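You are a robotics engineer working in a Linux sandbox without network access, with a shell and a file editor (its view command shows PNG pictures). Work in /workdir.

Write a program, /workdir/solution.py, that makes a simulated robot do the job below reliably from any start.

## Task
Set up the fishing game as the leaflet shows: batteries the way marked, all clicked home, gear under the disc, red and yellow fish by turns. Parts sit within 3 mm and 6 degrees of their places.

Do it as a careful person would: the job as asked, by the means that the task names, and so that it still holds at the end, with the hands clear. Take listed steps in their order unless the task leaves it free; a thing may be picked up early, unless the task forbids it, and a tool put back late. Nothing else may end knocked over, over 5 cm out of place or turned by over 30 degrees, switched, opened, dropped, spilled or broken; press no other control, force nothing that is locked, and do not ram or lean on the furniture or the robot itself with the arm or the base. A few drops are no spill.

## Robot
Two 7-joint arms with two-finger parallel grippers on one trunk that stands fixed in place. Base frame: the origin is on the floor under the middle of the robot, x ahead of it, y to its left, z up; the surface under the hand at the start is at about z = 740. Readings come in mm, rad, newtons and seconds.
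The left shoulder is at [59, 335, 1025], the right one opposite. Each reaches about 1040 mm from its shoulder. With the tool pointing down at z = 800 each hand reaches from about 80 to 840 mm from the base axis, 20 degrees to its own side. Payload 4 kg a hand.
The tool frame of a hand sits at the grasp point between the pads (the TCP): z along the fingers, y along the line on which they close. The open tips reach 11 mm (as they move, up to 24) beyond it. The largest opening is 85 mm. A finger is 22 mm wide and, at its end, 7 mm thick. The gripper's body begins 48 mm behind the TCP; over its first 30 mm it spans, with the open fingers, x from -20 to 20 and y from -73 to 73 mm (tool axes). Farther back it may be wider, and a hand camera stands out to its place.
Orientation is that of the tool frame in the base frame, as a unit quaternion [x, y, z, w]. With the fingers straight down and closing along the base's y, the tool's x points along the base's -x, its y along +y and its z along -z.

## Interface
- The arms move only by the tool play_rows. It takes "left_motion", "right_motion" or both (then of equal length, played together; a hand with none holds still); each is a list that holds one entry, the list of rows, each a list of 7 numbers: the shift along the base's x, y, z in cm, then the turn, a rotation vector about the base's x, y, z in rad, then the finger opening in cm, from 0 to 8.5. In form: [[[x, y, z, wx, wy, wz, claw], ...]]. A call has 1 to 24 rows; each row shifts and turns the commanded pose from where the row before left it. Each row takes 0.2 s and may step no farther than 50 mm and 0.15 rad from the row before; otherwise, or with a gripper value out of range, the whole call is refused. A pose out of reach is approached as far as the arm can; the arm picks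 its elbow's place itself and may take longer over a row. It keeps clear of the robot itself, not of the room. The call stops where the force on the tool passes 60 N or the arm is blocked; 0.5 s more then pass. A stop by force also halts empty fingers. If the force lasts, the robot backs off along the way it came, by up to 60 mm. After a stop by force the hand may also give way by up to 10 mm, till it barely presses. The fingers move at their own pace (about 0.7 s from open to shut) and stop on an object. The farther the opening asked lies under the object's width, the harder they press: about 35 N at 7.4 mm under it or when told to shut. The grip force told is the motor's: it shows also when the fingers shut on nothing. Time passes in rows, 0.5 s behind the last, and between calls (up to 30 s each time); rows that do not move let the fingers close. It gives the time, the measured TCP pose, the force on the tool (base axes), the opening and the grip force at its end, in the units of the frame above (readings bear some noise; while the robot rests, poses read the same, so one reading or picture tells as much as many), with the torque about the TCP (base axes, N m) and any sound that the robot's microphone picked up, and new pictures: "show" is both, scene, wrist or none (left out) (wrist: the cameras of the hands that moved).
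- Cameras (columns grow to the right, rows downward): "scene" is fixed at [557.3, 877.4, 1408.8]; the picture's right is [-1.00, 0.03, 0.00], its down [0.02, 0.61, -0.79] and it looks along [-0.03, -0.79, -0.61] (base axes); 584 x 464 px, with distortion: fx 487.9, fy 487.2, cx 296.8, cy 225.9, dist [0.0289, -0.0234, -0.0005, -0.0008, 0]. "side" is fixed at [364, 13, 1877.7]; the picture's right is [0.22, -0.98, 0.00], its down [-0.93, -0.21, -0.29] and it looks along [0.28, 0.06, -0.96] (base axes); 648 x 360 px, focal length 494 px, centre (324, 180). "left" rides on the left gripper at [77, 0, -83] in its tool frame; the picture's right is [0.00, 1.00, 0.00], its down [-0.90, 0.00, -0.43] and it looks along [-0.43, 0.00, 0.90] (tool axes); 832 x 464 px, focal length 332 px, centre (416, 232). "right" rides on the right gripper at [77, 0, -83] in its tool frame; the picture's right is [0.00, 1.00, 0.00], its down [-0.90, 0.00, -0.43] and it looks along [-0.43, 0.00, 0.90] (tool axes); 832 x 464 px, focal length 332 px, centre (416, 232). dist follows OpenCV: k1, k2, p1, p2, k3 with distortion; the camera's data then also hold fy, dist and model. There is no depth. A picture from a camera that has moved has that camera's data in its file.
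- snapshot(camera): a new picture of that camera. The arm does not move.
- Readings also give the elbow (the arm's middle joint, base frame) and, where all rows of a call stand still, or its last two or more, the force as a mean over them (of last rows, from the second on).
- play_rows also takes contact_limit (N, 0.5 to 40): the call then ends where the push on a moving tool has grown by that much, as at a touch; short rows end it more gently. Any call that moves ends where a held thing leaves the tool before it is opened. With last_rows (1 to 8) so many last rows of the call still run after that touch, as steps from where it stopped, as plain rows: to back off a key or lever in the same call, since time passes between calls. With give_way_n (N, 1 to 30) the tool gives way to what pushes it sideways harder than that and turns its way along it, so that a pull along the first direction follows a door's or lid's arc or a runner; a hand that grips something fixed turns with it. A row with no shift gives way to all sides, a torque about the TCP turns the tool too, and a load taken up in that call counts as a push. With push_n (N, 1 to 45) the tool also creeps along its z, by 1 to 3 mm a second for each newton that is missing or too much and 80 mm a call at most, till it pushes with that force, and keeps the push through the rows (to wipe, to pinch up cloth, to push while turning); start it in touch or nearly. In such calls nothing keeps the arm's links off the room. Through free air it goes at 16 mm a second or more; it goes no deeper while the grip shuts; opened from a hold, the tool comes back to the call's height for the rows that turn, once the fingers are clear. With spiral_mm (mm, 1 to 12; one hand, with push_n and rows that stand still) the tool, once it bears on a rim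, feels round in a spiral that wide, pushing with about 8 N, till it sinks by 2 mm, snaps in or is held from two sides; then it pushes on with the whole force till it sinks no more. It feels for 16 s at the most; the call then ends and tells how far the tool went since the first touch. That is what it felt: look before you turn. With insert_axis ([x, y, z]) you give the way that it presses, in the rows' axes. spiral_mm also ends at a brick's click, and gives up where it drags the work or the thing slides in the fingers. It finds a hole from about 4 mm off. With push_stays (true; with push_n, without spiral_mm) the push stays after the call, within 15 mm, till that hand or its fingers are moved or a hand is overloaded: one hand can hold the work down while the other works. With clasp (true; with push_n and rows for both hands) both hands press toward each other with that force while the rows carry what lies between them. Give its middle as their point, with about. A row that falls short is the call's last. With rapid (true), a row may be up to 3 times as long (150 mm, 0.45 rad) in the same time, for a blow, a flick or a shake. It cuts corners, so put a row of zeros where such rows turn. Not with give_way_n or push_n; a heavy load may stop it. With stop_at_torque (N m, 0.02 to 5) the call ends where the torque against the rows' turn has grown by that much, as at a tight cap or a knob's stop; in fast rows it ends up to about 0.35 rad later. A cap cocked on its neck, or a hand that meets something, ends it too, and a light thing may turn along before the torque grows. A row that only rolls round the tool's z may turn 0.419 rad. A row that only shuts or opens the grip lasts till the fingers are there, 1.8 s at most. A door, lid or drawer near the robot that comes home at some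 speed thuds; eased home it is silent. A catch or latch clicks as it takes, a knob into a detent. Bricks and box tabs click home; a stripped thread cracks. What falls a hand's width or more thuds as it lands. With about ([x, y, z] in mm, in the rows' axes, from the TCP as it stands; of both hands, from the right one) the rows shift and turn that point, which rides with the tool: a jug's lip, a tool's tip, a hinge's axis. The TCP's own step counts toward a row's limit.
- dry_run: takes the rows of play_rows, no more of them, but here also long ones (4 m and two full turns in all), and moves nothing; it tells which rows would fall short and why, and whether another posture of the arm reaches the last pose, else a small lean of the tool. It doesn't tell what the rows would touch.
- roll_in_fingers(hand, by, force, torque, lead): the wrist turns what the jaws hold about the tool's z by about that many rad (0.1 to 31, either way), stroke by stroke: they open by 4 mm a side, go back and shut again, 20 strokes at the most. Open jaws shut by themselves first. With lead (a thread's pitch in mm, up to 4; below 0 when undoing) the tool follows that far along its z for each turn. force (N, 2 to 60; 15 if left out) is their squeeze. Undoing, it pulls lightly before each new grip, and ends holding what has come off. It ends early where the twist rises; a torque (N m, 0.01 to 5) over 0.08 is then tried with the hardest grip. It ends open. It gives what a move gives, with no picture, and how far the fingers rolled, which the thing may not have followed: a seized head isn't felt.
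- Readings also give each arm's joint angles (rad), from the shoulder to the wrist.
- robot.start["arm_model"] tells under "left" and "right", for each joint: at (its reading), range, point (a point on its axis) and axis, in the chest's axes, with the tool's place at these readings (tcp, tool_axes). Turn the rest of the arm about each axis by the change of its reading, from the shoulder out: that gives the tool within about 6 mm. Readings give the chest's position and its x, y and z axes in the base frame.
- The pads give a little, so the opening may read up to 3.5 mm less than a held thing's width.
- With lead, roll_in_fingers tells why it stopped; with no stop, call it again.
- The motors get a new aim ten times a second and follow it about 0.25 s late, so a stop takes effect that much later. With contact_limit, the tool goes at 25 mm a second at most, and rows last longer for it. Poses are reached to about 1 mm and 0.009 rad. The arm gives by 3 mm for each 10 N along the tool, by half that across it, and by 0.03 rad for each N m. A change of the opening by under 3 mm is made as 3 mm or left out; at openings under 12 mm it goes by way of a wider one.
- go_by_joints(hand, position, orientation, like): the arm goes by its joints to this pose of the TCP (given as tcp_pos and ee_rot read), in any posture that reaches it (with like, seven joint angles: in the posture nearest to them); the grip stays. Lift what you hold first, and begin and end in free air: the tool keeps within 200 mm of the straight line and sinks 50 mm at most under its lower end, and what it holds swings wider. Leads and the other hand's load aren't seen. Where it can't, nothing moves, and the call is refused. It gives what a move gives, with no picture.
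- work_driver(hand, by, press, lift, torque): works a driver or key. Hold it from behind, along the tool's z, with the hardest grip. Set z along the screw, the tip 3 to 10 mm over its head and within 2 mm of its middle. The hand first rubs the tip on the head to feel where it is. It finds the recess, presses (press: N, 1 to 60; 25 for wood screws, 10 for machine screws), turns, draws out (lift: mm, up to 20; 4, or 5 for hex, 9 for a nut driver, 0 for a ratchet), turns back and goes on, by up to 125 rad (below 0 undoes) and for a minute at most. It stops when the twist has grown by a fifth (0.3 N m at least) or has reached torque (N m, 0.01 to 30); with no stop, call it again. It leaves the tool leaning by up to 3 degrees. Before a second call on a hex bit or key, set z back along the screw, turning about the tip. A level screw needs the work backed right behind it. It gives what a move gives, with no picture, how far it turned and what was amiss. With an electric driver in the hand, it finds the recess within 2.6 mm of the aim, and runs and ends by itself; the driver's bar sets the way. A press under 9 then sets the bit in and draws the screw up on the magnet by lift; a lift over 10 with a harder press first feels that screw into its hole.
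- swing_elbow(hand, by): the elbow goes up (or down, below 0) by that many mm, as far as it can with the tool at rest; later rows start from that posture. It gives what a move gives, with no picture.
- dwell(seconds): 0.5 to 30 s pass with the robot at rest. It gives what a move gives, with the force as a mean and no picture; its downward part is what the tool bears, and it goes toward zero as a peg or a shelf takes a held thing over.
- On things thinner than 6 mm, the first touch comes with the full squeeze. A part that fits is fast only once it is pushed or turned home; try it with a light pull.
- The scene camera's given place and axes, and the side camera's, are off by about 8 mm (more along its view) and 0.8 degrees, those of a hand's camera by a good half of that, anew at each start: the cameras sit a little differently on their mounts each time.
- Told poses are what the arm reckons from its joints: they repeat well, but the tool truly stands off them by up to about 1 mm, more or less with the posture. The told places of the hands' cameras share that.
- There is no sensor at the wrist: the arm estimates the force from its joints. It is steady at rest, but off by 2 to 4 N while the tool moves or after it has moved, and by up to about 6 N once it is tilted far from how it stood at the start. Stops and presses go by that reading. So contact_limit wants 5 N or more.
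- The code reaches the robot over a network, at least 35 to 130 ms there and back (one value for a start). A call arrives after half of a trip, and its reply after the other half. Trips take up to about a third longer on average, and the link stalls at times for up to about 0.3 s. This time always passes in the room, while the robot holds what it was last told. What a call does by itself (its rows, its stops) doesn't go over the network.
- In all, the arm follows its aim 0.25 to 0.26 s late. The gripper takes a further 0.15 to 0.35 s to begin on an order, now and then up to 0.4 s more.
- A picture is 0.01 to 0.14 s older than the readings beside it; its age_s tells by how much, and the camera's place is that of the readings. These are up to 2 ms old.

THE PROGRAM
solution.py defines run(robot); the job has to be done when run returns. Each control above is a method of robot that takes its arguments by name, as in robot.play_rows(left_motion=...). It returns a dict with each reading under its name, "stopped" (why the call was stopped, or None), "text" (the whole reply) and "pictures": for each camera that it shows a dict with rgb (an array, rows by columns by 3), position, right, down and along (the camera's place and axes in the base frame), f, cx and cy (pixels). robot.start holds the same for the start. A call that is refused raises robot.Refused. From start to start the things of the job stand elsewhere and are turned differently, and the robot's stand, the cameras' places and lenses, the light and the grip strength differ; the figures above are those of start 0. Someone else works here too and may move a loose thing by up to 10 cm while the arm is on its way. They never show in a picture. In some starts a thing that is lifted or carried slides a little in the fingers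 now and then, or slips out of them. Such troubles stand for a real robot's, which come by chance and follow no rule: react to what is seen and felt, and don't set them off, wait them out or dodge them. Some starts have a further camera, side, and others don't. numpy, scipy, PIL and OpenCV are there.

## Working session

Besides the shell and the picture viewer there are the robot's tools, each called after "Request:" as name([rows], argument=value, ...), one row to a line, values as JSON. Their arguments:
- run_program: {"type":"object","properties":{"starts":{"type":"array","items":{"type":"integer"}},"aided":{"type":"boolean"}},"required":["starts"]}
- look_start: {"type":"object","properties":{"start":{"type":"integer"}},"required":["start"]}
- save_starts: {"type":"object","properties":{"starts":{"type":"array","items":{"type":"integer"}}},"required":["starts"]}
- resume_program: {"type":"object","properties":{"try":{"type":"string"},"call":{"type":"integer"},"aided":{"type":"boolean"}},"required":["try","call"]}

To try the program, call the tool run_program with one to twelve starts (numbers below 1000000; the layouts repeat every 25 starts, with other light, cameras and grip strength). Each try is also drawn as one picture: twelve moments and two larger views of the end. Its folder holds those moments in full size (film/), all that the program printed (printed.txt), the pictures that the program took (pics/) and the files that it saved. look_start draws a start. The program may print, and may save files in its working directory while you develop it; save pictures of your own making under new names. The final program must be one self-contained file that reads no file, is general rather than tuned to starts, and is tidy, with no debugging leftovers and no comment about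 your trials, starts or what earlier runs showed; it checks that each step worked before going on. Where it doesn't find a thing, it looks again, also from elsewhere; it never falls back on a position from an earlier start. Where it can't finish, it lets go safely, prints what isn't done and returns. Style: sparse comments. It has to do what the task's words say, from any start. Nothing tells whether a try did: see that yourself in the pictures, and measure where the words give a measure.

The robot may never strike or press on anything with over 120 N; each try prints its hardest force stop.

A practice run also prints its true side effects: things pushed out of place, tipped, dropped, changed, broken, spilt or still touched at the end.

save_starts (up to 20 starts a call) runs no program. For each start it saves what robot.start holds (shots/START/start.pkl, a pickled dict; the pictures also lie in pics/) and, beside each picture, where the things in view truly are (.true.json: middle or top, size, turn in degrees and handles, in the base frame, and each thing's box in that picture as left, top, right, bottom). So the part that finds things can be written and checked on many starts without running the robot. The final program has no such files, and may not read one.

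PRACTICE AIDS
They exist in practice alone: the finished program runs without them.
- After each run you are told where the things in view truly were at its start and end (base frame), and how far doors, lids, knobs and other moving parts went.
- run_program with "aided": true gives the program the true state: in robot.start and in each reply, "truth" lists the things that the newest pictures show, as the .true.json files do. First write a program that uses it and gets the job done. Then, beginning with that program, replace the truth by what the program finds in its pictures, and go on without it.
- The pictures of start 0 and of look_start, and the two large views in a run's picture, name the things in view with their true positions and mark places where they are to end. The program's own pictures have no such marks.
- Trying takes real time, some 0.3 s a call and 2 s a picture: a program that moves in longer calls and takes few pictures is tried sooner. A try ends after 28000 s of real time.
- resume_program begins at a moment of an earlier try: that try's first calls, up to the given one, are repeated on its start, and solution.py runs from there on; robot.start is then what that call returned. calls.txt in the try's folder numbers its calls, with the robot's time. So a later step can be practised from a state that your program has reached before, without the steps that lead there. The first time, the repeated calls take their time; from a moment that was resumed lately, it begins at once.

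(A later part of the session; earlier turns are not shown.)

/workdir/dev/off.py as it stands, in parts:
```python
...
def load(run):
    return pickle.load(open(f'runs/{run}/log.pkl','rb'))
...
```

```bash
cd /workdir && cat src/35_scene.py
```

```text
# ---------------------------------------------------------------- the things on the table

def on_table(points):
    x, y = points[..., 0], points[..., 1]
    return (x > 220) & (x < 1060) & (y > -740) & (y < 620)


class Relief:
    """A height map of some things."""

    def __init__(self, things):
        self.maps = {0: np.full((650, 900), TABLE, np.float32)}
        for thing in things:
            points = apply(thing.pose, thing.kind.skin)
            np.maximum.at(self.maps[0], self.cells(points), points[:, 2].astype(np.float32))
        self.maps[0] = cv2.morphologyEx(self.maps[0], cv2.MORPH_CLOSE, np.ones((3, 3), np.uint8))

    def cells(self, points):
        return tuple(np.clip((points[:, :2] + (0, 900)) // 2, 0, (649, 899)).astype(int).T)

    def heights(self, points, margin=0):
        if margin not in self.maps:
            disc = cv2.getStructuringElement(cv2.MORPH_ELLIPSE, (margin // 2 * 2 + 1,) * 2)
            self.maps[margin] = cv2.dilate(self.maps[0], disc)
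        return self.maps[margin][self.cells(points)]

    def gap(self, points):
        """How high the lowest of the points are above what is under them."""
        foot = points[:, 2].min()
        return foot - float(np.median(self.heights(points[points[:, 2] < foot + 1])))

    def sunk(self, points, margin=0):
        """The share of the points that are inside the things."""
        return np.mean(self.heights(points, margin) > points[:, 2] + 3)

    def overlap(self, points, margin):
        """How far the points must rise to be clear of all that comes within margin of them sideways."""
        return float((self.heights(points, margin) - points[:, 2]).max())


@dataclass(eq=False)
class Thing:
    """A thing with its pose, which is relative to its carrier once it is seated on one."""
    kind: Kind
    place: np.ndarray
    carrier: object = None
    sights: list = field(default_factory=list)
    votes: np.ndarray = 0
    end_votes: int = 0
    view: View = None
    askew: bool = False
    doubted: bool = False
    fallen: bool = False

    @property
    def pose(self):
        return self.carrier.pose @ self.place if self.carrier else self.place

    @pose.setter
    def pose(self, pose):
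        self.place = inverse(self.carrier.pose) @ pose if self.carrier else pose

    @property
    def middle(self):
        return apply(self.pose, self.kind.middle)

    @property
    def guise(self):
        """The kind that it looks like: the side of an upturned battery mirrors what is round it."""
        return UPTURNED_BATTERY if self.kind is BATTERY and self.pose[2, 2] < -0.95 else self.kind

    def attach(self, carrier):
        pose, self.carrier = self.pose, carrier
        self.pose, self.sights, self.votes, self.askew = pose, [], self.votes / 5, False

    def refit(self, sights, spread, reaches=(6, 3, 2), axes=UPRIGHT):
        """Fits the pose; spread says how far it may shift along and turn about the axes."""
        pose, middle = self.pose, self.middle

        def changed(change):
            return nudged(pose, (change.reshape(2, 3) @ axes.T).ravel(), middle)
        change = fit(sights, lambda trial: [changed(trial)] * len(sights), spread, reaches)
        self.pose = changed(change)
        return change

    def spin(self, view, clear):
        """Turns the thing about its z to where its marks have shown best."""
        kind = self.kind
        marks = kind.marks @ turn(kind.spins[:, None] * Z).transpose(0, 2, 1)
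        uv = view.project(apply(self.pose, marks))
        cue, seen = kind.cue(sample(view.rgb, uv)), sample(clear.astype(np.float32), uv)
        eye = apply(inverse(self.pose), view.pose[:3, 3]) - kind.marks.mean(0)
        if kind.cue is paleness:
            seen = seen * np.clip(5 * (marks * (1, 1, 0.08) / 12) @ unit(eye) - 0.5, 0, 1)
        if seen.max() > 0.5 and self.pose[2, 2] > 0.8:
            self.votes = self.votes + (seen * (cue - np.median(cue[seen > 0.5]) - 0.1)).sum(1) / norm(eye) ** 3
            best = self.votes.argmax()
            self.place, self.votes = self.place @ flat(0, 0, 0, kind.spins[best]), np.roll(self.votes, -best)


def blobs(mask):
    """Pixel count and middle of each patch, largest first."""
    solid = cv2.morphologyEx(mask.astype(np.uint8), cv2.MORPH_OPEN, np.ones((3, 3), np.uint8))
    _, _, stats, middles = cv2.connectedComponentsWithStats(solid)
    return sorted(zip(stats[1:, cv2.CC_STAT_AREA], middles[1:]), key=lambda blob: -blob[0])[:12]


def best_pose(view, kind, uv, floor, tones, clear):
    """The resting pose near a pixel that matches the picture best, and its match."""
    def tried(pose, slack, yaw=0):
        pose = turned_about(pose, Z * yaw, apply(pose, kind.middle))
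        match, seen, pose = likeness(view, kind, pose, tones, clear, slack * kind.radius + 4)
        return match + 0.15 * (seen - 1), pose

    def best(options, count):
        return sorted(options, key=first, reverse=True)[:count]
    results = []
    for rest in kind.rests:
        place = view.ground(uv, apply(kind.resting(rest, 0 * X, floor), kind.middle)[2])
        sweeps = [range(0, 360, 15), [0], [-10, -5, 0, 5, 10], [-2, 0, 2]]
        if kind.round and abs(rest[2, 2]) > 0.9:
            sweeps = [[0]] * 4
        options = [(0, kind.resting(rest, place, floor))]
        for yaws, slack, count in zip(sweeps, (0.6, 0.2, 0.1, 0.05), (8, 2, 1, 1)):
            options = best([tried(pose, slack, yaw) for _, pose in options for yaw in yaws], count)
        results.append((options[0][0] - 0.06 * (rest is not kind.rests[0]), options[0][1]))
    return best(results, 1)[0]


def spots_in_space(kind, pictures, place):
    """The points near a place at which several pictures show the kind's tone, best first."""
    grid = np.mgrid[-250:251:5, -250:251:5, 5:100:5].T + np.r_[place[:2], TABLE]
    grid, size = grid.reshape(-1, grid.shape[2], 3), np.median(np.ptp(kind.hull, axis=0))
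    shown = np.sort([sample(cv2.GaussianBlur(np.float32((tones & kind.tone > 0) & clear), (0, 0), 0.4 * size),
                            view.project(grid)) for view, tones, clear in pictures], axis=0)
    support = np.sqrt(shown).sum(0) * (shown[-2] > 0.15) * on_table(grid)
    for _ in range(3):
        if support.max() > 0:
            spot = grid.reshape(-1, 3)[support.argmax()]
            support[norm(grid - spot) < kind.radius + 15] = 0
            yield spot


def pose_in_space(kind, pictures, spot, floors):
    """The pose near a spot, at any slant, that matches several pictures best, and its match."""
    def compared(pose, slack):
        return [likeness(view, kind, pose, tones, clear, slack) for view, tones, clear in pictures]

    def judged(pose):
        match, seen = np.array([result[:2] for result in compared(pose, 1)]).T
        return match @ seen / max(seen.sum(), 1.7), pose

    def centred(pose, slack):
        middle = apply(pose, kind.middle)
        stiffness, pull = 0.003 * np.eye(3), 0
        for (view, _, _), (match, seen, found) in zip(pictures, compared(pose, slack)):
            ray = unit(middle - view.pose[:3, 3])
            across = match ** 2 * seen * (np.eye(3) - np.outer(ray, ray))
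            stiffness, pull = stiffness + across, pull + across @ (found - pose)[:3, 3]
        return judged(shifted(pose, np.linalg.solve(stiffness, pull)))

    def sharpened(pose):
        thing = Thing(kind, pose @ flat(0, 0, 0, heading(pose[2]) + 90) if kind is ROD else pose)
        thing.refit([(view, kind.pieces, clear, 1) for view, _, clear in pictures], (6, 6, 6, 8, 8, 8), (6, 4, 3, 2, 2))
        shares = [view.edges(kind.pieces, thing.pose, clear, 1)[3] for view, _, clear in pictures]
        skin = apply(thing.pose, kind.skin)
        unlikely = 3 * floors.sunk(skin) + np.clip(-(floors.overlap(skin, 0) + 3) / 30, 0, 0.25)
        unlikely += np.interp(norm(kind.righting(pose[:3, :3])), (0, 90, 120), (0, 0.15, 1))
        if kind is COVER and pose[2, 2] > 0.5:
            handle = np.mean([view.edges(kind.pieces[2:], thing.pose, clear, 2)[3] for view, _, clear in pictures])
            unlikely += np.interp(handle, (0.08, 0.28), (0.2, -0.2))
        return judged(thing.pose)[0] + np.mean(shares) - unlikely, thing.pose

    def rested(pose):
        pose = turned_about(pose, kind.righting(pose[:3, :3]), apply(pose, kind.middle))
        return shifted(pose, -floors.gap(apply(pose, kind.skin)) * Z)

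    def distinct(options, count):
        kept = []
        for match, pose in sorted(options, key=first, reverse=True):
            if len(kept) < count and all(angle_between(pose[:3, 2], other[:3, 2]) > 25 for _, other in kept):
                kept.append((match, pose))
        return kept
    chance = np.random.default_rng(0)
    slants = [turn(Z * yaw) @ turn(chance.normal(0, 12, 3)) @ rest for rest in kind.rests for yaw in range(0, 360, 10)]
    slants += list(Rotation.random(200, chance).as_matrix())
    options = [centred(frame(spot - axes @ kind.middle, axes), 0.6 * kind.radius + 4) for axes in slants]
    for spread, count in ((14, 10), (9, 8), (5, 6), (3, 5)):
        options = [max([(match, pose)] + [centred(turned_about(pose, lean, apply(pose, kind.middle)), 8)
                                          for lean in chance.normal(0, spread, (16, 3))], key=first)
                   for match, pose in distinct(options, count)]
    flip = turned_about(np.eye(4), 180 * X, Z * (kind.pieces[0][0].min(0) + kind.pieces[0][0].max(0)) / 2)
    best = max((sharpened(trial) for _, pose in options for trial in (pose, rested(pose))), key=first)
    return judged(max(best, sharpened(best[1] @ flip), sharpened(rested(best[1] @ flip)), key=first)[1])


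def rough_base(view, kind, clear):
    spots = [uv for area, uv in blobs(grown((view.tones & BLUE > 0) & clear, 1))[:3]
             if area > 1500 and on_table(view.ground(uv, TABLE))]
    return max((best_pose(view, kind, uv, TABLE, view.tones, clear) for uv in spots), key=first, default=(0, None))


def shows_bore(view, pose):
    bore, face = (sample(view.rgb, view.project(apply(pose, points))).mean()
                  for points in (box(-2, 2, -2, 2, 11, 11), circle(8, 11)))
    return bore < 0.75 * face


def end_vote(view, fish, clear):
    """Tells a fish's dark mouth from its plain tail: 1 if that bears the pose out, -1 if not, 0 if neither shows."""
    eye = apply(inverse(fish.pose), view.pose[:3, 3])
    end = 40 * (eye[2] > 20)
    uv = view.project(apply(fish.pose, lathe([(0, end), (7.5, end)], step=1)))
    in_sight = sample(clear.astype(np.uint8), np.round(uv)).all() and norm(eye) < 400
    if not in_sight or abs(eye[2] - 20) - 20 < 0.35 * norm(eye - end * Z):
        return 0
    dark, light = np.percentile(sample(view.rgb, uv)[:, 0], (20, 85))
    return 1 if (dark < 0.7 * light) == bool(end) else -1


def tooth_offset(view, pose):
    """By how many degrees the gear's twelve teeth are turned from the pose, whichever face is up."""
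    ring = circle(13, 11, step=0.5)
    wave = sample(view.rgb, view.project(apply(pose, ring)))[:, 0] @ (ring @ (1, 1j, 0)) ** 12
    return abs(wrap(np.angle(wave, deg=True) / 12 - 7.5, 15))


def find_leaflet(views):
    """Seen from above, the leaflet's foot is a long pale strip at the same place in all views."""
    x, y = np.mgrid[650:1050:3, -500:500:3]
    grid = np.dstack([x, y, np.full(x.shape, TABLE)])
    total, count = 0.0067, 0.01
    for view in views:
        colours, clear = (sample(image, view.project(grid)) for image in (view.rgb, view.clear.astype(np.float32)))
        total, count = total + clear * np.clip(colours[..., 2] / (colours[..., 0] + 1e-3), 0.66, 0.8), count + clear
    results = []
    for yaw in range(-20, 21):
        back, side = np.tensordot(turn(-yaw * Z)[:2, :2], np.mgrid[-99:100:3, -240:241:3], 1)
        paper = (back > 0) & (back < 15) & (abs(side) < 210)
        around = (abs(back) < 15) & (abs(side) < 235) & ~paper
        step = cv2.filter2D(total / count, -1, paper / paper.sum() - around / around.sum())
        results.append((step.max(), flat(*grid.reshape(-1, 3)[step.argmax()], yaw)))
    step, pose = max(results, key=first)
    return [Thing(LEAFLET, pose)] if step > 0.035 else []


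def calibrate(camera, views, base):
    """Corrects the camera's mount by its views of the base and of the finger pads."""
    mount, edge = camera.mount, np.zeros(SHAPE, bool)
    edge[:335] = True
    sights = [(view, BASE.pieces, ~grown(~view.clear, 25), 1) for view in views]
    sights += [(view, [(corners(pad), HOLE) for pad in pads(view.width)], edge, 1 / len(views)) for view in views]

    def poses_for(change):
        undo = mount @ inverse(mount @ frame(change[:3], turn(change[3:6])))
        moved = base @ flat(change[6], change[7], 0, change[8])
        return ([view.tool @ undo @ inverse(view.tool) @ moved for view in views]
                + [view.tool @ undo for view in views])
    spread = [6, 6, 6, 0.6, 0.6, 0.6, 30, 30, 10]
    change = fit(sights[:len(views)], poses_for, spread, (30, 30, 20, 12, 6, 3))
    change = fit(sights, poses_for, spread, (8, 4, 2), change)
    shares = np.reshape([view.edges(pieces, pose, clear, 2)[3]
                         for (view, pieces, clear, _), pose in zip(sights, poses_for(change))], (2, -1))
    if shares[0].min() > 0.65 and shares[1].max() > 0.55:
        camera.mount, camera.calibrated = mount @ frame(change[:3], turn(change[3:6])), True


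def explain(view, thing, tones, clear):
    """Takes a known thing out of the picture."""
    pieces = thing.kind.pieces + ([] if isinstance(thing.carrier, Thing) else thing.kind.patches)
    for tone in {tone for _, tone in pieces}:
        area = grown(view.paint([piece for piece in pieces if piece[1] == tone], thing.pose), 3)
        if thing.kind in FLOORS:
            tones[area] &= ~np.uint16(tone)
        else:
            clear[area] = False


class Scene:
    def __init__(self):
        self.things, self.kept = [], {}
        self.base, self.held = Thing(BASE, np.eye(4), doubted=True), None
        self.seated, self.due, self.emptied = [], set(), set()

    def of(self, *kinds):
        return [thing for thing in self.things if thing.kind in kinds]

    def loose(self, kind):
        return [thing for thing in self.of(kind) if not thing.carrier and not thing.doubted]

    def riders(self, thing):
        """The fish in the disc, which are followed as part of it."""
        return [part for part in self.seated if part.carrier is thing and thing.kind is DISC]

    def relief(self, *without):
        without += (self.held, *[thing for thing in self.seated if thing.kind is BATTERY])
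        return Relief([thing for thing in self.things if thing not in without])

    def in_the_way(self, kind, pose):
        """The loose parts that lie where a thing of this kind is to go."""
        room = Relief([Thing(kind, pose)])
        return [thing for thing in self.things if thing.kind.grips and not thing.carrier
                and room.heights(apply(thing.pose, thing.kind.skin)).max() > TABLE]
< truncated lines 304-306 >
...ay lie on."""
        things = [thing for thing in self.of(*FLOORS)
                  if kind.grips and thing.kind is not kind and thing is not self.held]
        key = np.round([thing.pose[:3] * (50, 50, 50, 0.3) for thing in things]).tobytes()
        if key not in self.kept:
            self.kept = {**dict(list(self.kept.items())[-4:]), key: Relief(things)}

    def clear_for(self, view, thing):
        """The pixels at which nothing comes between the camera and the thing."""
        for other in [thing] + self.things:
            if other not in view.depth:
                view.depth[other] = view.depths(apply(other.pose, other.kind.skin))
        own = np.where(view.depth[thing] < 9999, view.depth[thing], norm(thing.middle - view.pose[:3, 3]))
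        others = [other for other in self.things if other not in [thing] + self.riders(thing)]
        nearest = np.min([own] + [view.depth[other] for other in others], axis=0)
        return view.clear & (nearest > own - 4).repeat(4, 0).repeat(4, 1)

    def settle(self, thing):
        """Rests a thing squarely on what is under it, if it nearly does."""
        kind, axes = thing.kind, thing.pose[:3, :3]
        lean = kind.righting(axes)
        square = norm(lean) < (2 if kind is ROD and axes[2, 2] < 0.5 else 9)
        if square:
            thing.pose = turned_about(thing.pose, lean, thing.middle)
        gap = self.floors(kind).gap(apply(thing.pose, kind.skin))
        if (-15 if square else -4) < gap < (25 if kind is ROD and axes[2, 2] > 0.98 else 5):
            thing.pose = shifted(thing.pose, -gap * Z)

    def follow(self, view, thing):
        """Fits the thing to the picture; false if it is not there, None if the picture cannot tell."""
        kind, clear = thing.guise, self.clear_for(view, thing)
        if kind is BASE or kind is DISC and thing in self.seated:
            return self.trace(view, thing, clear)
        sight = (view, kind.pieces, clear, 1)
        match, seen, pose = likeness(view, kind, thing.pose, view.tones, clear, 12)
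        if seen < 0.45:
            return None
        if match < (0.8 if kind is DISC else 0.5):
            return None if match > 0.2 and (seen < 0.8 or kind is ROD) and kind is not DISC else False
        distance = norm(view.pose[:3, 3] - thing.middle)
        if thing.view and distance > 280 and seen < 0.7 and kind.grips:
            return None
        if kind is COVER and seen > 0.8:
            other, _, crosswise = likeness(view, kind, pose @ flat(0, 0, 0, 90), view.tones, clear, 4)
            thing.votes += (match - other) * (seen - 0.8) / distance ** 3
            pose, thing.votes = crosswise if thing.votes < 0 else pose, abs(thing.votes)
        fits = []
        for start in (shifted(pose, thing.middle - apply(pose, kind.middle)), pose):
            thing.pose = start
            thing.refit([sight], (5, 5, 0.1, 0.1, 0.1, 1 if kind.round else 10))
            fits.append((view.edges(kind.pieces, thing.pose, clear, 1)[3], thing.pose))
        thing.pose, thing.view = max(fits, key=first)[1], view
        if kind in FISH and not thing.carrier:
            thing.end_votes += end_vote(view, thing, clear)
            if thing.end_votes < 0:
                thing.pose, thing.end_votes, thing.votes = thing.pose @ frame(2 * kind.middle, UPSIDE_DOWN), 1, 0
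                thing.refit([sight], (5, 5, 0.1, 0.1, 0.1, 1), (10, 6, 3, 2))
        pose = thing.pose
        if kind.grips and distance < 280 and seen > 0.7 and not thing.carrier:
            thing.sights = thing.sights[-2:] + [sight]
            if len(thing.sights) > 1:
                thing.refit(thing.sights, (6, 6, 4, 5, 5, 10))
            if min(old.edges(pieces, thing.pose, free, 2)[3] for old, pieces, free, _ in thing.sights) < 0.4:
                thing.pose, thing.sights = pose, [sight]
        if not thing.carrier and not thing.askew:
            self.settle(thing)
        if kind.marks is not None:
            thing.spin(view, clear)
        thing.refit([sight], (5, 5, 0.3, 0.1, 0.1, 10), (4, 2))
        return True

    def misjudged(self, view, thing):
        """Whether the picture shows a small part much better as resting in another way."""
        kind, clear = thing.guise, self.clear_for(view, thing)
        match, seen, _ = likeness(view, kind, thing.pose, view.tones, clear, 2)
        if kind not in (*FISH, BATTERY, CAP) or match > 0.75 or seen < 0.8:
            return False
        floor = apply(thing.pose, kind.hull)[:, 2].min()
        return best_pose(view, kind, view.project(thing.middle), floor, view.tones, clear)[0] > match + 0.18

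    def sits(self, view, part):
        """Whether a seated part shows just where it belongs; None if the picture cannot tell."""
        kind, place, middle = part.kind, part.place, part.middle
        found = self.follow(view, part)
        if found:
            near, clear = norm(part.middle - middle) < (3.5 if kind.radius < 40 else 7), self.clear_for(view, part)
            part.refit([(view, kind.pieces, clear, 1)], (2, 2, 0.3, 1, 1, 1), (4, 2))
            near &= kind not in FISH or end_vote(view, part, clear) >= 0
            found = bool(near and view.edges(kind.pieces, part.pose, clear, 2)[3] > 0.56)
        part.place = place
        return found

    def trace(self, view, thing, clear):
        """Follows the base or the disc on it by edges alone, of which a small part is enough."""
        pieces = thing.kind.pieces + [(apply(part.place, points), tone)
                                      for part in self.riders(thing) for points, tone in part.kind.pieces]
        if len(view.outline(pieces, thing.pose, clear)[0]) < 50:
            return None
        before, sights = thing.place, [(view, pieces, clear, 1)]
        for spin in (0, 7, -7, 14, -14, 21, -21, 28, -28) if thing.carrier else [0]:
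            if thing.carrier:
                thing.place = flat(0, 0, before[2, 3], heading(before[:, 0]) + spin)
                thing.refit(sights, (1, 1, 0.01, 0.01, 0.01, 5), (12, 6, 3, 2))
            else:
                thing.place = flat(*before[:2, 3], TABLE, heading(before[:, 0]))
                thing.refit(sights, (3, 3, 0.3, 0.1, 0.1, 2), (10, 5, 3, 2))
            points, _, _, share = view.edges(pieces, thing.pose, clear, 2)
            thing.match = len(points), share  # dbg
            if share > 0.5 and (thing.kind.moved(before, thing.place) < 6 or share > 0.62 and len(points) > 90):
                thing.view, thing.doubted = view, False
                return True
        thing.place = before
        if share > 0.62 and not thing.carrier:
            return None
        thing.doubted = True
        return False

    def search(self, view, kind, tones, clear):
        for area, uv in blobs((tones & kind.tone > 0) & clear):
            place = view.ground(uv, TABLE + 20)
            size = np.sqrt(area) * apply(inverse(view.pose), place)[2] / FOCAL
            if not on_table(place) or size < 0.3 * np.median(np.ptp(kind.hull, axis=0)):
                continue
            match, pose = best_pose(view, kind, uv, TABLE, tones, clear)
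            gap = self.floors(kind).gap(apply(pose, kind.skin))
            if gap < -3 and match > 0.3:
                match, pose = best_pose(view, kind, uv, TABLE - gap, tones, clear)
            thing = Thing(kind, pose)
            if match < 0.5 or not self.follow(view, thing):
                continue
            match, seen, _ = likeness(view, kind, thing.pose, tones, self.clear_for(view, thing) & clear)
            thing.match = np.round([match, seen], 2)  # dbg
            if kind is GEAR and not shows_bore(view, thing.pose):
                continue
            if match + 0.15 * (seen - 1) > 0.68 and self.floors(kind).sunk(apply(thing.pose, kind.skin)) < 0.3:
                self.things.append(thing)
                explain(view, thing, tones, clear)

    def search_base(self, view):
        """Looks for the base together with the parts that are on it."""
        whole, clear = copy(BASE), view.clear
        whole.pieces = BASE.pieces + [
            (apply(inverse(self.base.pose) @ thing.pose, points), tone if thing.kind in FLOORS and tone < HOLE else ANY)
            for thing in self.seated for points, tone in thing.kind.pieces]
        if self.held:
            clear = clear & (view.paint(self.held.kind.pieces, self.held.pose) == 0)
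        match, pose = rough_base(view, whole, clear)
        if match > 0.65:
            found = Thing(whole, pose)
            found.refit([(view, whole.pieces, clear, 1)], (10, 10, 0.1, 0.1, 0.1, 10), (20, 10, 5, 3))
            points, _, _, share = view.edges(whole.pieces, found.pose, clear, 3)
            if share > 0.55 and len(points) > 120:
                self.base.pose, self.base.view, self.base.doubted = found.pose, view, False
                view.depth.clear()
                self.things += [self.base] * (self.base not in self.things)

    def search_holder(self, view, holder, tones, clear):
        """Finds the end at which the rods stand. Till one is needed or taken, they count as there even unseen."""
        for yaw, sign in ((0, 1), (180, -1)) if holder.view is view else ():
            tubes = [holder.pose @ flat(0, 0, 0, yaw) @ flat(*at, 10) for at in TUBES]
            holder.votes += sign * sum(likeness(view, ROD, tube, view.tones, view.clear, 5)[0] ** 2 for tube in tubes)
        if holder.votes < 0:
            holder.pose, holder.votes = holder.pose @ flat(0, 0, 0, 180), -holder.votes
        self.things = [thing for thing in self.things if thing.kind is not ROD or thing.view]
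        for at in TUBES:
            rod = Thing(ROD, holder.pose @ flat(*at, 10))
            self.things = [other for other in self.things if other.kind is not ROD or other.carrier
                           or other.view is view or not 6 < norm(other.middle - rod.middle) < 25]
            if all(norm(other.middle - rod.middle) > 25 for other in self.of(ROD)):
                found = self.follow(view, rod)
                if found is False and ROD in self.due:
                    self.emptied.add(at)
                if found or ROD not in self.due or at not in self.emptied and len(self.of(ROD)) < ROD.count:
                    self.things.append(rod)
                    explain(view, rod, tones, clear)

    def unexplained(self, view):
        tones, clear = view.tones.copy(), view.clear.copy()
        covered = [{DISC: GEAR, COVER: BATTERY}.get(thing.kind) for thing in self.seated]
        for thing in self.things:
            if thing.kind not in covered:
                explain(view, thing, tones, clear)
        return tones, clear

    def verdicts(self, thing, views):
        """For each picture that has the thing's place in sight, whether it bears the pose out."""
        for view in views:
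            clear = self.clear_for(view, thing)
            match, seen, _ = likeness(view, thing.guise, thing.pose, view.tones, clear, 1)
            if seen > 0.6:
                yield match > 0.65 and view.edges(thing.guise.pieces, thing.pose, clear, 3)[3] > 0.45

    def hunt(self, kind, place, views, known):
        """Finds a part that may lie in any way, in pictures of one place from several sides."""
        for thing in [thing for thing in self.things if thing.kind.grips and not thing.carrier]:
            skin, verdicts = apply(thing.pose, thing.kind.skin), list(self.verdicts(thing, views))
            plain = skin[:, 2].min() < TABLE + 2 or thing.kind is ROD and thing.pose[2, 2] > 0.98
            sunk = self.floors(thing.kind).sunk(skin)
            if thing in known:
                if verdicts.count(False) > (0 if sunk > 0.1 else 1):
                    self.things.remove(thing)
            elif not (plain and sunk < 0.005 and verdicts and all(verdicts)):
                self.things.remove(thing)
        if any(thing not in known for thing in self.loose(kind)):
            return
        pictures = [(view, *self.unexplained(view)) for view in views]
        for spot in spots_in_space(kind, pictures, place):
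            thing = Thing(kind, frame(spot - kind.rests[0] @ kind.middle + 8 * Z, kind.rests[0]), view=views[0])
            near = [(view, tones, clear & self.clear_for(view, thing)) for view, tones, clear in pictures]
            match, pose = pose_in_space(kind, near, spot, self.floors(kind))
            thing.pose = pose = shifted(pose, max(TABLE - apply(pose, kind.hull)[:, 2].min(), 0) * Z)
            thing.match = round(match, 2)  # dbg
            if match > 0.55 and on_table(thing.middle) and self.relief().overlap(apply(pose, kind.skin), 4) > -10:
                self.settle(thing)
                thing.askew = kind.moved(pose, thing.pose) > 3.5
                thing.pose = pose if thing.askew else thing.pose
                thing.sights = [(view, kind.pieces, clear, 1) for view, _, clear in near
                                if view.edges(kind.pieces, pose, clear, 2)[3] > 0.45]
                self.things.append(thing)
                return
        if kind is BATTERY:
            self.hunt_upturned(views)

    def hunt_upturned(self, views):
        for view in views:
            self.search(view, UPTURNED_BATTERY, *self.unexplained(view))
            for thing in self.of(UPTURNED_BATTERY):
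                thing.kind = BATTERY
                verdicts = [self.follow(other, thing) for other in views]
                if verdicts.count(True) < 2 or False in verdicts:
                    self.things.remove(thing)

    def drop_doubles(self, view, kind):
        """Of two things that would fill the same room, keeps the one seen last."""
        for old, new in combinations(sorted(self.loose(kind), key=lambda thing: thing.view is view), 2):
            if old in self.things and kind is not ROD and norm(old.middle - new.middle) < 20:
                self.things.remove(old)

    def notice(self, view):
        """Brings the list of things up to date with a new picture."""
        if self.base in self.things:
            self.follow(view, self.base)
        if self.base.doubted:
            self.search_base(view)
        if self.base.doubted:
            return
        for disc in self.of(DISC):
            if disc in self.seated:
                self.follow(view, disc)
        for kind in KINDS:
            for thing in self.loose(kind):
                found = self.follow(view, thing)
                if found is False or found and self.misjudged(view, thing):
                    self.things.remove(thing)
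        tones, clear = self.unexplained(view)
        for kind in KINDS:
            for holder in self.of(HOLDER) if kind is ROD else ():
                self.search_holder(view, holder, tones, clear)
            sure = [thing for thing in self.of(kind) if (thing.view is view or thing.carrier) and not thing.fallen]
            if len(sure) < kind.count:
                self.search(view, kind, tones, clear)
            self.drop_doubles(view, kind)
```

```bash
cd /workdir && export OMP_NUM_THREADS=1 && cat > tmp/q.py <<'E'
import pickle,numpy as np
np.set_printoptions(precision=1,suppress=True,linewidth=200)
S,C=pickle.load(open('runs/040_start821/calls.pkl','rb'))
for i in range(335,345):
    n,k,r=C[i]
    rows=np.array(k['right_motion'][0]) if 'right_motion' in k else None
    print(i+1,n,{a:b for a,b in k.items() if 'motion' not in a},r['time_s'],np.array(r['right_tcp_pos']),np.array(r['right_contact_force']),r['right_width'],r['right_gripper_force'],r['stopped'])
    if i in(337,338): print(rows[:,:3]*10)
E
python3 tmp/q.py; cat src/40_arm.py; grep -n "ROD" src/20_parts.py
```

```text
336 play_rows {'show': 'none'} 758.7 [ 590.9 -330.6  889.1] [-0.3  0.9  0.9] 5.1 34.7 None
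337 play_rows {'show': 'wrist'} 759.9 [ 590.9 -330.6  889.1] [-0.3  0.9  0.9] 5.1 34.5 None
338 play_rows {'show': 'none'} 761.9 [ 590.9 -330.5  925.3] [ 0.9  1.5 -0.9] 4.8 34.0 None
[[0.  0.  7.2]
 [0.  0.  7.2]
 [0.  0.  7.2]
 [0.  0.  7.2]
 [0.  0.  7.2]]
339 play_rows {'show': 'wrist'} 766.5 [682.7 -65.6 960.6] [ 1.4  1.5 -1.2] 4.8 33.8 None
[[ 0.   0.   0. ]
 [ 0.   0.  12.2]
 [ 0.   0.   0. ]
 [26.8  4.   0. ]
 [26.8  4.   9.7]
 [16.6 13.6  0.9]
 [ 2.4 27.  12.9]
 [ 2.4 27.   0.2]
 [ 2.4 27.   0. ]
 [ 2.4 27.   0. ]
 [ 2.4 27.   0. ]
 [ 2.4 27.   0. ]
 [ 2.4 27.   0. ]
 [ 2.4 27.   0. ]
 [ 2.4 27.   0. ]
 [ 0.   0.   0. ]
 [ 0.   0.   0. ]]
340 play_rows {'show': 'none'} 768.8 [682.3 -64.9 960.7] [ 0.8  1.1 -2.4] 4.8 33.9 None
341 play_rows {'show': 'wrist', 'contact_limit': 12} 770.5 [682.5 -64.7 942.9] [0.6 3.  0.2] 4.8 34.0 None
342 play_rows {'show': 'none'} 772.9 [682.6 -64.7 933.1] [0.1 2.1 0.3] 4.8 33.5 None
343 play_rows {'show': 'none', 'contact_limit': 7} 776.0 [682.4 -63.8 919. ] [-0.5  2.   0.7] 4.8 34.0 stopped in row 13 (right hand): the force on the tool changed by as much as was asked; the commanded pose now lies on the row's line, as far along as the tool got
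344 play_rows {'show': 'wrist'} 777.8 [681.4 -65.2 943.2] [-0.1  1.6 -0.8] 4.8 34.0 None
345 play_rows {'show': 'none'} 780.2 [681.5 -66.  932.5] [ 0.   1.7 -0.8] 4.8 34.3 None
# ---------------------------------------------------------------- arms

UPPER_ARM, FOREARM, HAND = 420.8, 314.3, 309.5
Posture = namedtuple("Posture", "stretch twist bend roll lean elbow")


class Trouble(Exception):
    """A step did not go as planned."""


class Missing(Exception):
    """The job cannot go on."""


class Arm:
    def __init__(self, robot, name):
        self.robot, self.name = robot, name
        self.side = 1 if name == "left" else -1
        start = robot.start
        self.shoulder = np.add(start["chest position"], [59, 335 * self.side, 0])
        self.clicked = False
        self.read(start)
        self.aim = self.pose
        self.opening = min(self.width, 85)
        self.camera = Camera()
        self.home = pointing_down((420, 510 * self.side, 980), 90 * self.side)

    def read(self, reply):
        def value(key):
            return np.array(reply[f"{self.name}_{key}"], float)
        self.pose = frame(value("tcp_pos"), Rotation.from_quat(value("ee_rot")).as_matrix())
        self.force, self.width = value("contact_force"), float(value("width"))
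        self.joints, self.elbow = np.degrees(value("joint angles")), value("elbow")
        self.clicked |= any(line.startswith("heard") and ("snap" in line or "click" in line)
                            for line in reply.get("text", "").split("\n"))
        self.reply = reply

    def order(self, control, **arguments):
        try:
            self.read(getattr(self.robot, control)(**arguments))
        except self.robot.Refused as refusal:
            self.aim = self.pose
            raise Trouble(f"the {self.name} arm refused a move") from refusal

    def picture(self):
        return self.camera, self.reply["pictures"][self.name]["rgb"], self.pose, self.width

    def posture(self, pose):
        """How the arm stands for a pose of the tool, with the elbow at its highest."""
        axis = pose[..., :3, 2]
        line = pose[..., :3, 3] - HAND * axis - self.shoulder
        stretch = norm(line)
        along = np.minimum((UPPER_ARM ** 2 - FOREARM ** 2 + stretch ** 2) / (2 * stretch), UPPER_ARM)[..., None]
        hinge = unit(np.cross(Z, line))
        upper = along * unit(line) + np.sqrt(UPPER_ARM ** 2 - along ** 2) * np.cross(unit(line), hinge)
        forearm = unit(line - upper)
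        bend = unit(np.cross(forearm, axis))
        return Posture(stretch, angle_about(hinge, bend, forearm), angle_between(forearm, axis),
                       angle_about(bend, -pose[..., :3, 1], axis), 90 - angle_between(upper, line * (1, 1, 0)),
                       self.shoulder + upper)

    def strain(self, pose, limit=1):
        """0 for an easy pose, more near the joints' ends, infinite beyond them or where the shoulder flips over."""
        stretch, twist, bend, roll, lean, _ = self.posture(pose)
        near = np.array([(stretch - 685) / 40, (300 - stretch) / 45, (abs(twist) - 45) / 35,
                         (bend - 95) / 17, (32 - bend) / 20, (abs(roll) - 140) / 25])
        return np.where((near.max(0) > limit) | (lean < 11 / limit ** 2), np.inf, (np.maximum(near, 0) ** 2).sum(0))

    def eased(self, pose):
        """The pose, leaning just enough for the wrist to be neither too far nor too near."""
        axis = unit(np.cross(pose[:3, 3] - self.shoulder, Z))
        for _ in range(40):
            posture = self.posture(pose)
            way = 1 if posture.stretch > 726 or posture.bend > 113 else -1 if posture.lean < 10 else 0
            if not way:
                break
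            pose = turned_about(pose, way * axis, pose[:3, 3])
        return pose

    def split(self, pose):
        """The tool's lean, the wrist's bearing from the shoulder and the tool's yaw against it."""
        lean = swing(-Z, pose[:3, 2])
        bearing = heading(pose[:3, 3] - HAND * pose[:3, 2] - self.shoulder)
        return lean, bearing, wrap(heading(turn(-lean) @ pose[:3, 0]) - bearing)

    def path(self, goals, step=40):
        """Poses, one a row, through the goals; the wrist turns the way that its last joint allows."""
        poses, start = [], self.aim
        lean, bearing, yaw = self.split(start)
        joint = -self.side * (self.joints[6] + self.joints[4] * np.cos(np.radians(self.joints[5])))
        yaw = bearing + joint + wrap(yaw - joint)
        for goal in goals:
            new_lean, bearing, new_yaw = self.split(goal)
            if turn_between(goal, start) < 10 and norm(goal[:2, 3] - start[:2, 3]) < 30:
                new_yaw = yaw + wrap(bearing + new_yaw - yaw)
            else:
                roll = -self.posture(goal).roll
                new_yaw = bearing + roll + wrap(new_yaw - roll)
            shift = goal[:3, 3] - start[:3, 3]
            rows = int(max(norm(shift) / step, np.hypot(new_yaw - yaw, norm(new_lean - lean)) / 7.5)) + 1
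            for part in np.arange(1, rows + 1) / rows:
                upright = pointing_down(start[:3, 3] + part * shift, yaw + part * (new_yaw - yaw) + 180)
                poses.append(turned_about(upright, lean + part * (new_lean - lean), upright[:3, 3]))
            start, lean, yaw = goal, new_lean, new_yaw
        return poses

    def play(self, poses, show="none", **options):
        """Plays the poses as rows and tells whether they all ran."""
        for done in range(0, len(poses), 24):
            rows = []
            for pose in poses[done:done + 24]:
                spin = np.radians(turn_of(pose[:3, :3] @ self.aim[:3, :3].T))
                row = [*(pose[:3, 3] - self.aim[:3, 3]) / 10, *spin, self.opening / 10]
                rows.append([round(float(value), 5) for value in row])
                self.aim = pose
            options[f"{self.name}_motion"] = [rows]
            self.order("play_rows", show=show if done + 24 >= len(poses) else "none", **options)
            if self.reply["stopped"] or "out of reach" in self.reply["text"]:
                self.aim = self.pose
                return False
        return True

    def move(self, *goals, step=40, rest=0, **options):
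        poses = self.path(goals, step)
        done = self.play(poses + poses[-1:] * rest, **options)
        if "out of reach" in self.reply["text"]:
            reached = np.argmin([norm((pose - self.pose)[:3, 3]) + turn_between(pose, self.pose) for pose in poses])
            self.play(self.path(poses[:reached][:-9:-1]), options.get("show", "none"))
        if done and norm(self.force) < 6:
            lag = self.pose[:3, 3] - self.aim[:3, 3]
            spin = turn_of(self.pose[:3, :3] @ self.aim[:3, :3].T)
            share = 1 if norm(lag) > 2 or norm(spin) > 1.2 else 0.3
            self.aim = frame(self.aim[:3, 3] + share * lag, turn(share * spin) @ self.aim[:3, :3])
        return done

    def set_fingers(self, opening, **options):
        self.opening = float(np.clip(opening, 0, 85))
        return self.play([self.aim] * 3, **options)

    def raise_elbow(self, slack):
        if norm(self.elbow - self.posture(self.pose).elbow) > slack:
            self.order("swing_elbow", hand=self.name, by=200)

    @property
    def flipped(self):
        return max(abs(self.joints[[0, 2, 4]])) > 115 or self.joints[5] < 0

    def unwind(self, pose):
        """Goes by the joints to a pose, with shoulder and wrist the usual way round."""
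        posture = self.posture(pose)
        joints = [-self.side * self.split(pose)[1], posture.lean, 0, 90, 0, posture.bend, self.side * posture.roll]
        self.order("go_by_joints", hand=self.name, position=pose[:3, 3].tolist(), like=np.radians(joints).tolist(),
                   orientation=Rotation.from_matrix(pose[:3, :3]).as_quat().tolist())
        self.aim = self.pose


119:ROD = Kind("rod", 2, GREEN, [
127:KINDS = [DISC, HOLDER, COVER, BATTERY, CAP, RED_FISH, YELLOW_FISH, ROD, GEAR]
```

```bash
cd /workdir && for s in 820 822; do echo == $s; grep -n -E "TROUBLE|STOP|holder|HUNT|TRUED|INJECT|SLID|DRAG" runs/040_start$s/out.txt | cut -c1-220; done; sed -n '/^ROD/,/^HOLDER/p' src/20_parts.py
```

```text
== 820
3:106s p12 c50    scene +base[470.  43. 776.]t0 +disc[536. 295. 760.]t0 +holder[709. -72. 760.]t0 +battery[679.  30. 753.]t90 +red fish[681. 122. 760.]t0 +red fish[630. 510. 760.]t0 +red fish[729. 322. 760.]t0 +yellow fi
66:345s p48 c149 INJECT spin -4.708414645747871
97:489s p67 c213    STOP stopped in row 10 (left hand): the held thing left the tool; the commanded pose is now the measured one
98:489s p67 c213 TROUBLE in line_up the red fish has slipped out of the fingers [627.2 433.4 840.3] yaw -73 tilt 0 w 14.8
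100:518s p71 c225   HUNT red fish [627. 433. 818.] (0s) [0.9 1. ] askew False [626.6 451.3 751.3] yaw -109 tilt 88 TRUE d[0.2 0.3 0. ] yaw -18.0 tilt 90
196:928s p134 c401   HUNT yellow fish [462. 114. 795.] (6s) 0.63 askew False [463.7 114.1 783.5] yaw -161 tilt 0 TRUE d[ 1.7 -0.9  8.5] yaw -171.0 tilt 0
223:982s p144 c427    held SLID [0. 0. 2.] 0.0 [455.3 112.8 801.2] yaw -163 tilt 0 TRUE d[9.3 2.8 5.2] yaw -146.0 tilt 20
225:987s p145 c430    held SLID [-0.  0.  3.] 0.0 [456.6 109.1 802.6] yaw -162 tilt 0 TRUE d[9.6 2.1 3.6] yaw -145.0 tilt 20
227:992s p146 c433    held SLID [-0.   0.   2.5] 0.0 [459.2 109.7 803.9] yaw -161 tilt 0 TRUE d[9.2 2.7 3.9] yaw -143.0 tilt 20
229:998s p147 c436    held SLID [-0.   0.   2.5] 0.0 [452.7 108.2 803.6] yaw -160 tilt 0 TRUE d[9.7 2.3 3.6] yaw -142.0 tilt 20
231:1003s p148 c439    held SLID [-0.  0.  3.] 0.0 [455.1 111.2 802.4] yaw -160 tilt 0 TRUE d[9.1 3.2 3.4] yaw -143.0 tilt 21
233:1008s p149 c442    held SLID [-0.   0.   3.5] 0.0 [456.6 105.4 802.9] yaw -160 tilt 0 TRUE d[9.6 2.4 2.9] yaw -142.0 tilt 22
235:1014s p150 c445    held SLID [0.  0.  3.5] 0.0 [461.1 109.9 803.2] yaw -159 tilt 0 TRUE d[10.1  2.9  2.2] yaw -141.0 tilt 26
237:1019s p151 c448    held SLID [-0.  0.  4.] 0.0 [448.2 105.6 802.4] yaw -158 tilt 0 TRUE d[10.2  3.7  2.4] yaw -140.0 tilt 26
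238:1019s p151 c448 TROUBLE in put the yellow fish does not go in [445.1 104.9 848.9] yaw -164 tilt 0 w 24.4
239:1024s p152 c449    held SLID [-0.  0.  4.] 0.0 [542.5 -73.7 832.3] yaw -154 tilt 0 TRUE d[9.5 4.3 2.3] yaw -136.0 tilt 26
240:1029s p153 c451    held SLID [-0.  0.  4.] 0.0 [542.  -73.9 753.5] yaw -154 tilt 0 TRUE d[10.   4.1  1.5] yaw -136.0 tilt 26
249:1063s p160 c467    held SLID [-0.  0.  2.] 0.0 [454.9 107.5 838.2] yaw -159 tilt 0 TRUE d[-0.1  0.5  0.2] yaw -154.0 tilt 0
250:1067s p161 c469    held SLID [-0.  0.  2.] 0.0 [454.1 108.4 803.3] yaw -159 tilt 0 TRUE d[-0.9  0.4  0.3] yaw -154.0 tilt 0
252:1076s p161 c472  TRUED 8.3
== 822
3:77s p9 c35    scene +base[576. -19. 776.]t0 +disc[480. 205. 760.]t0 +holder[ 616. -233.  760.]t0 +cover[ 663. -430.  758.]t0 +battery[ 436. -153.  753.]t90 +battery[ 765. -261.  753.]t90 +hub cap[ 844. -354.  749.]t0 +
63:297s p44 c131 INJECT spin -4.5507091523365695
72:339s p50 c148    STOP stopped in row 10 (right hand): the held thing left the tool; the commanded pose is now the measured one
73:339s p50 c148 TROUBLE in line_up the hub cap has slipped out of the fingers [ 759.  -233.7  900.2] yaw 162 tilt 20 w 18.5
76:362s p54 c157   HUNT hub cap [ 762. -235.  881.] (0s) [0.9 0.8] askew False [ 592.4 -295.   754.8] yaw 106 tilt 90 TRUE d[-0.1 -0.3 -1.2] yaw 11.0 tilt 83
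79:377s p56 c164    scene -holder[ 617. -231.  760.] +holder[ 535. -250.  760.]t0 +hub cap[ 557. -326.  755.]t90 +rod[ 596. -253.  820.]t0
152:665s p104 c296    STOP stopped in row 5 (left hand): the held thing left the tool; the commanded pose is now the measured one
153:665s p104 c296 TROUBLE in take the yellow fish has slipped out of the fingers [469.2 417.6 819.1] yaw 83 tilt 10 w 14.8
155:692s p108 c306   HUNT yellow fish [470. 419. 795.] (0s) [0.9 1. ] askew False [469.  411.  751.3] yaw -88 tilt 88 TRUE d[ 0.7 -0.9  0. ] yaw -180.0 tilt 90
222:944s p151 c415   HUNT yellow fish [598.  28. 795.] (7s) 0.67 askew False [597.9  27.5 774.6] yaw 114 tilt 0 TRUE d[-1.1  0.5 -0.4] yaw 172.0 tilt 0
241:979s p156 c428  TRUED -3.5
ROD = Kind("rod", 2, GREEN, [
    (lathe([(0, 0), (5.9, 0), (5.9, 62), (3.35, 66)]), GREEN), (lathe([(3.35, 66), (2.3, 140), (0, 140)]), GREEN),
    (REEL, ANY), (lathe([(3.5, 98), (3.5, 109)], (5, 0)), ANY)],
    (UPRIGHT, ON_EDGE), marks=REEL[::5], cue=greyness,
    grips=[((0, 0, 128), None, 5.4, 14, 0), ((0, 0, 46), None, 11.8, 4, 1.5), ((0, 0, 40), None, 11.8, 2.3, 4),
           ((0, 0, 12), None, 11.8, 4, 4), ((0, 0, 128), None, 5, 3.5, 4)])
RED_FISH, YELLOW_FISH = FISH = fish("red", RED, PINK), fish("yellow", YELLOW, GREEN)
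FLOORS = [BASE, DISC, HOLDER, COVER]
KINDS = [DISC, HOLDER, COVER, BATTERY, CAP, RED_FISH, YELLOW_FISH, ROD, GEAR]


def tip_reach(width):
    return np.sqrt(57.15 ** 2 - (width / 2 - 5.3) ** 2) - 32.7


def both_sides(pieces):
    return [points * (1, side, 1) for points in pieces for side in (1, -1)]


def pads(width):
    y, z = width / 2, tip_reach(width)
    return both_sides([np.vstack([box(-11, 11, y, y + 6.1, z - 37.5, z - 3.5, 4),
                                  box(-8.2, 8.2, y, y + 6.1, z, z, 3)])])


@lru_cache(200)
def fingers(width):
    y, z = width / 2, tip_reach(width)
    link = np.vstack([box(-14, 14, y + 14, y + 24, z - 50, z - 48, 7), box(-14, 14, 30, 73, -75, -75, 10)])
    return pads(width) + both_sides([box(-8, 8, y + 5, y + 13, z - 42, z - 7, 4),
                                     box(-12, 12, y, y + 15, z - 70, z - 37, 6), link])


@lru_cache(200)
def hand_hull(width):
    return corners(np.vstack([*fingers(width), WRIST]))


PALM = box(-22, 22, -40, 40, -100, -50, 10)
WRIST = np.vstack([box(-20, 20, -70, 70, -100, -48, 10), box(65, 100, -20, 20, -115, -77, 10),
                   box(-62, -37, -18, 18, -122, -78, 10), box(35, 80, -46, 46, -185, -120, 10),
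                   lathe([(38, -85), (38, -135), (46, -140), (46, -355)], step=14)])
```

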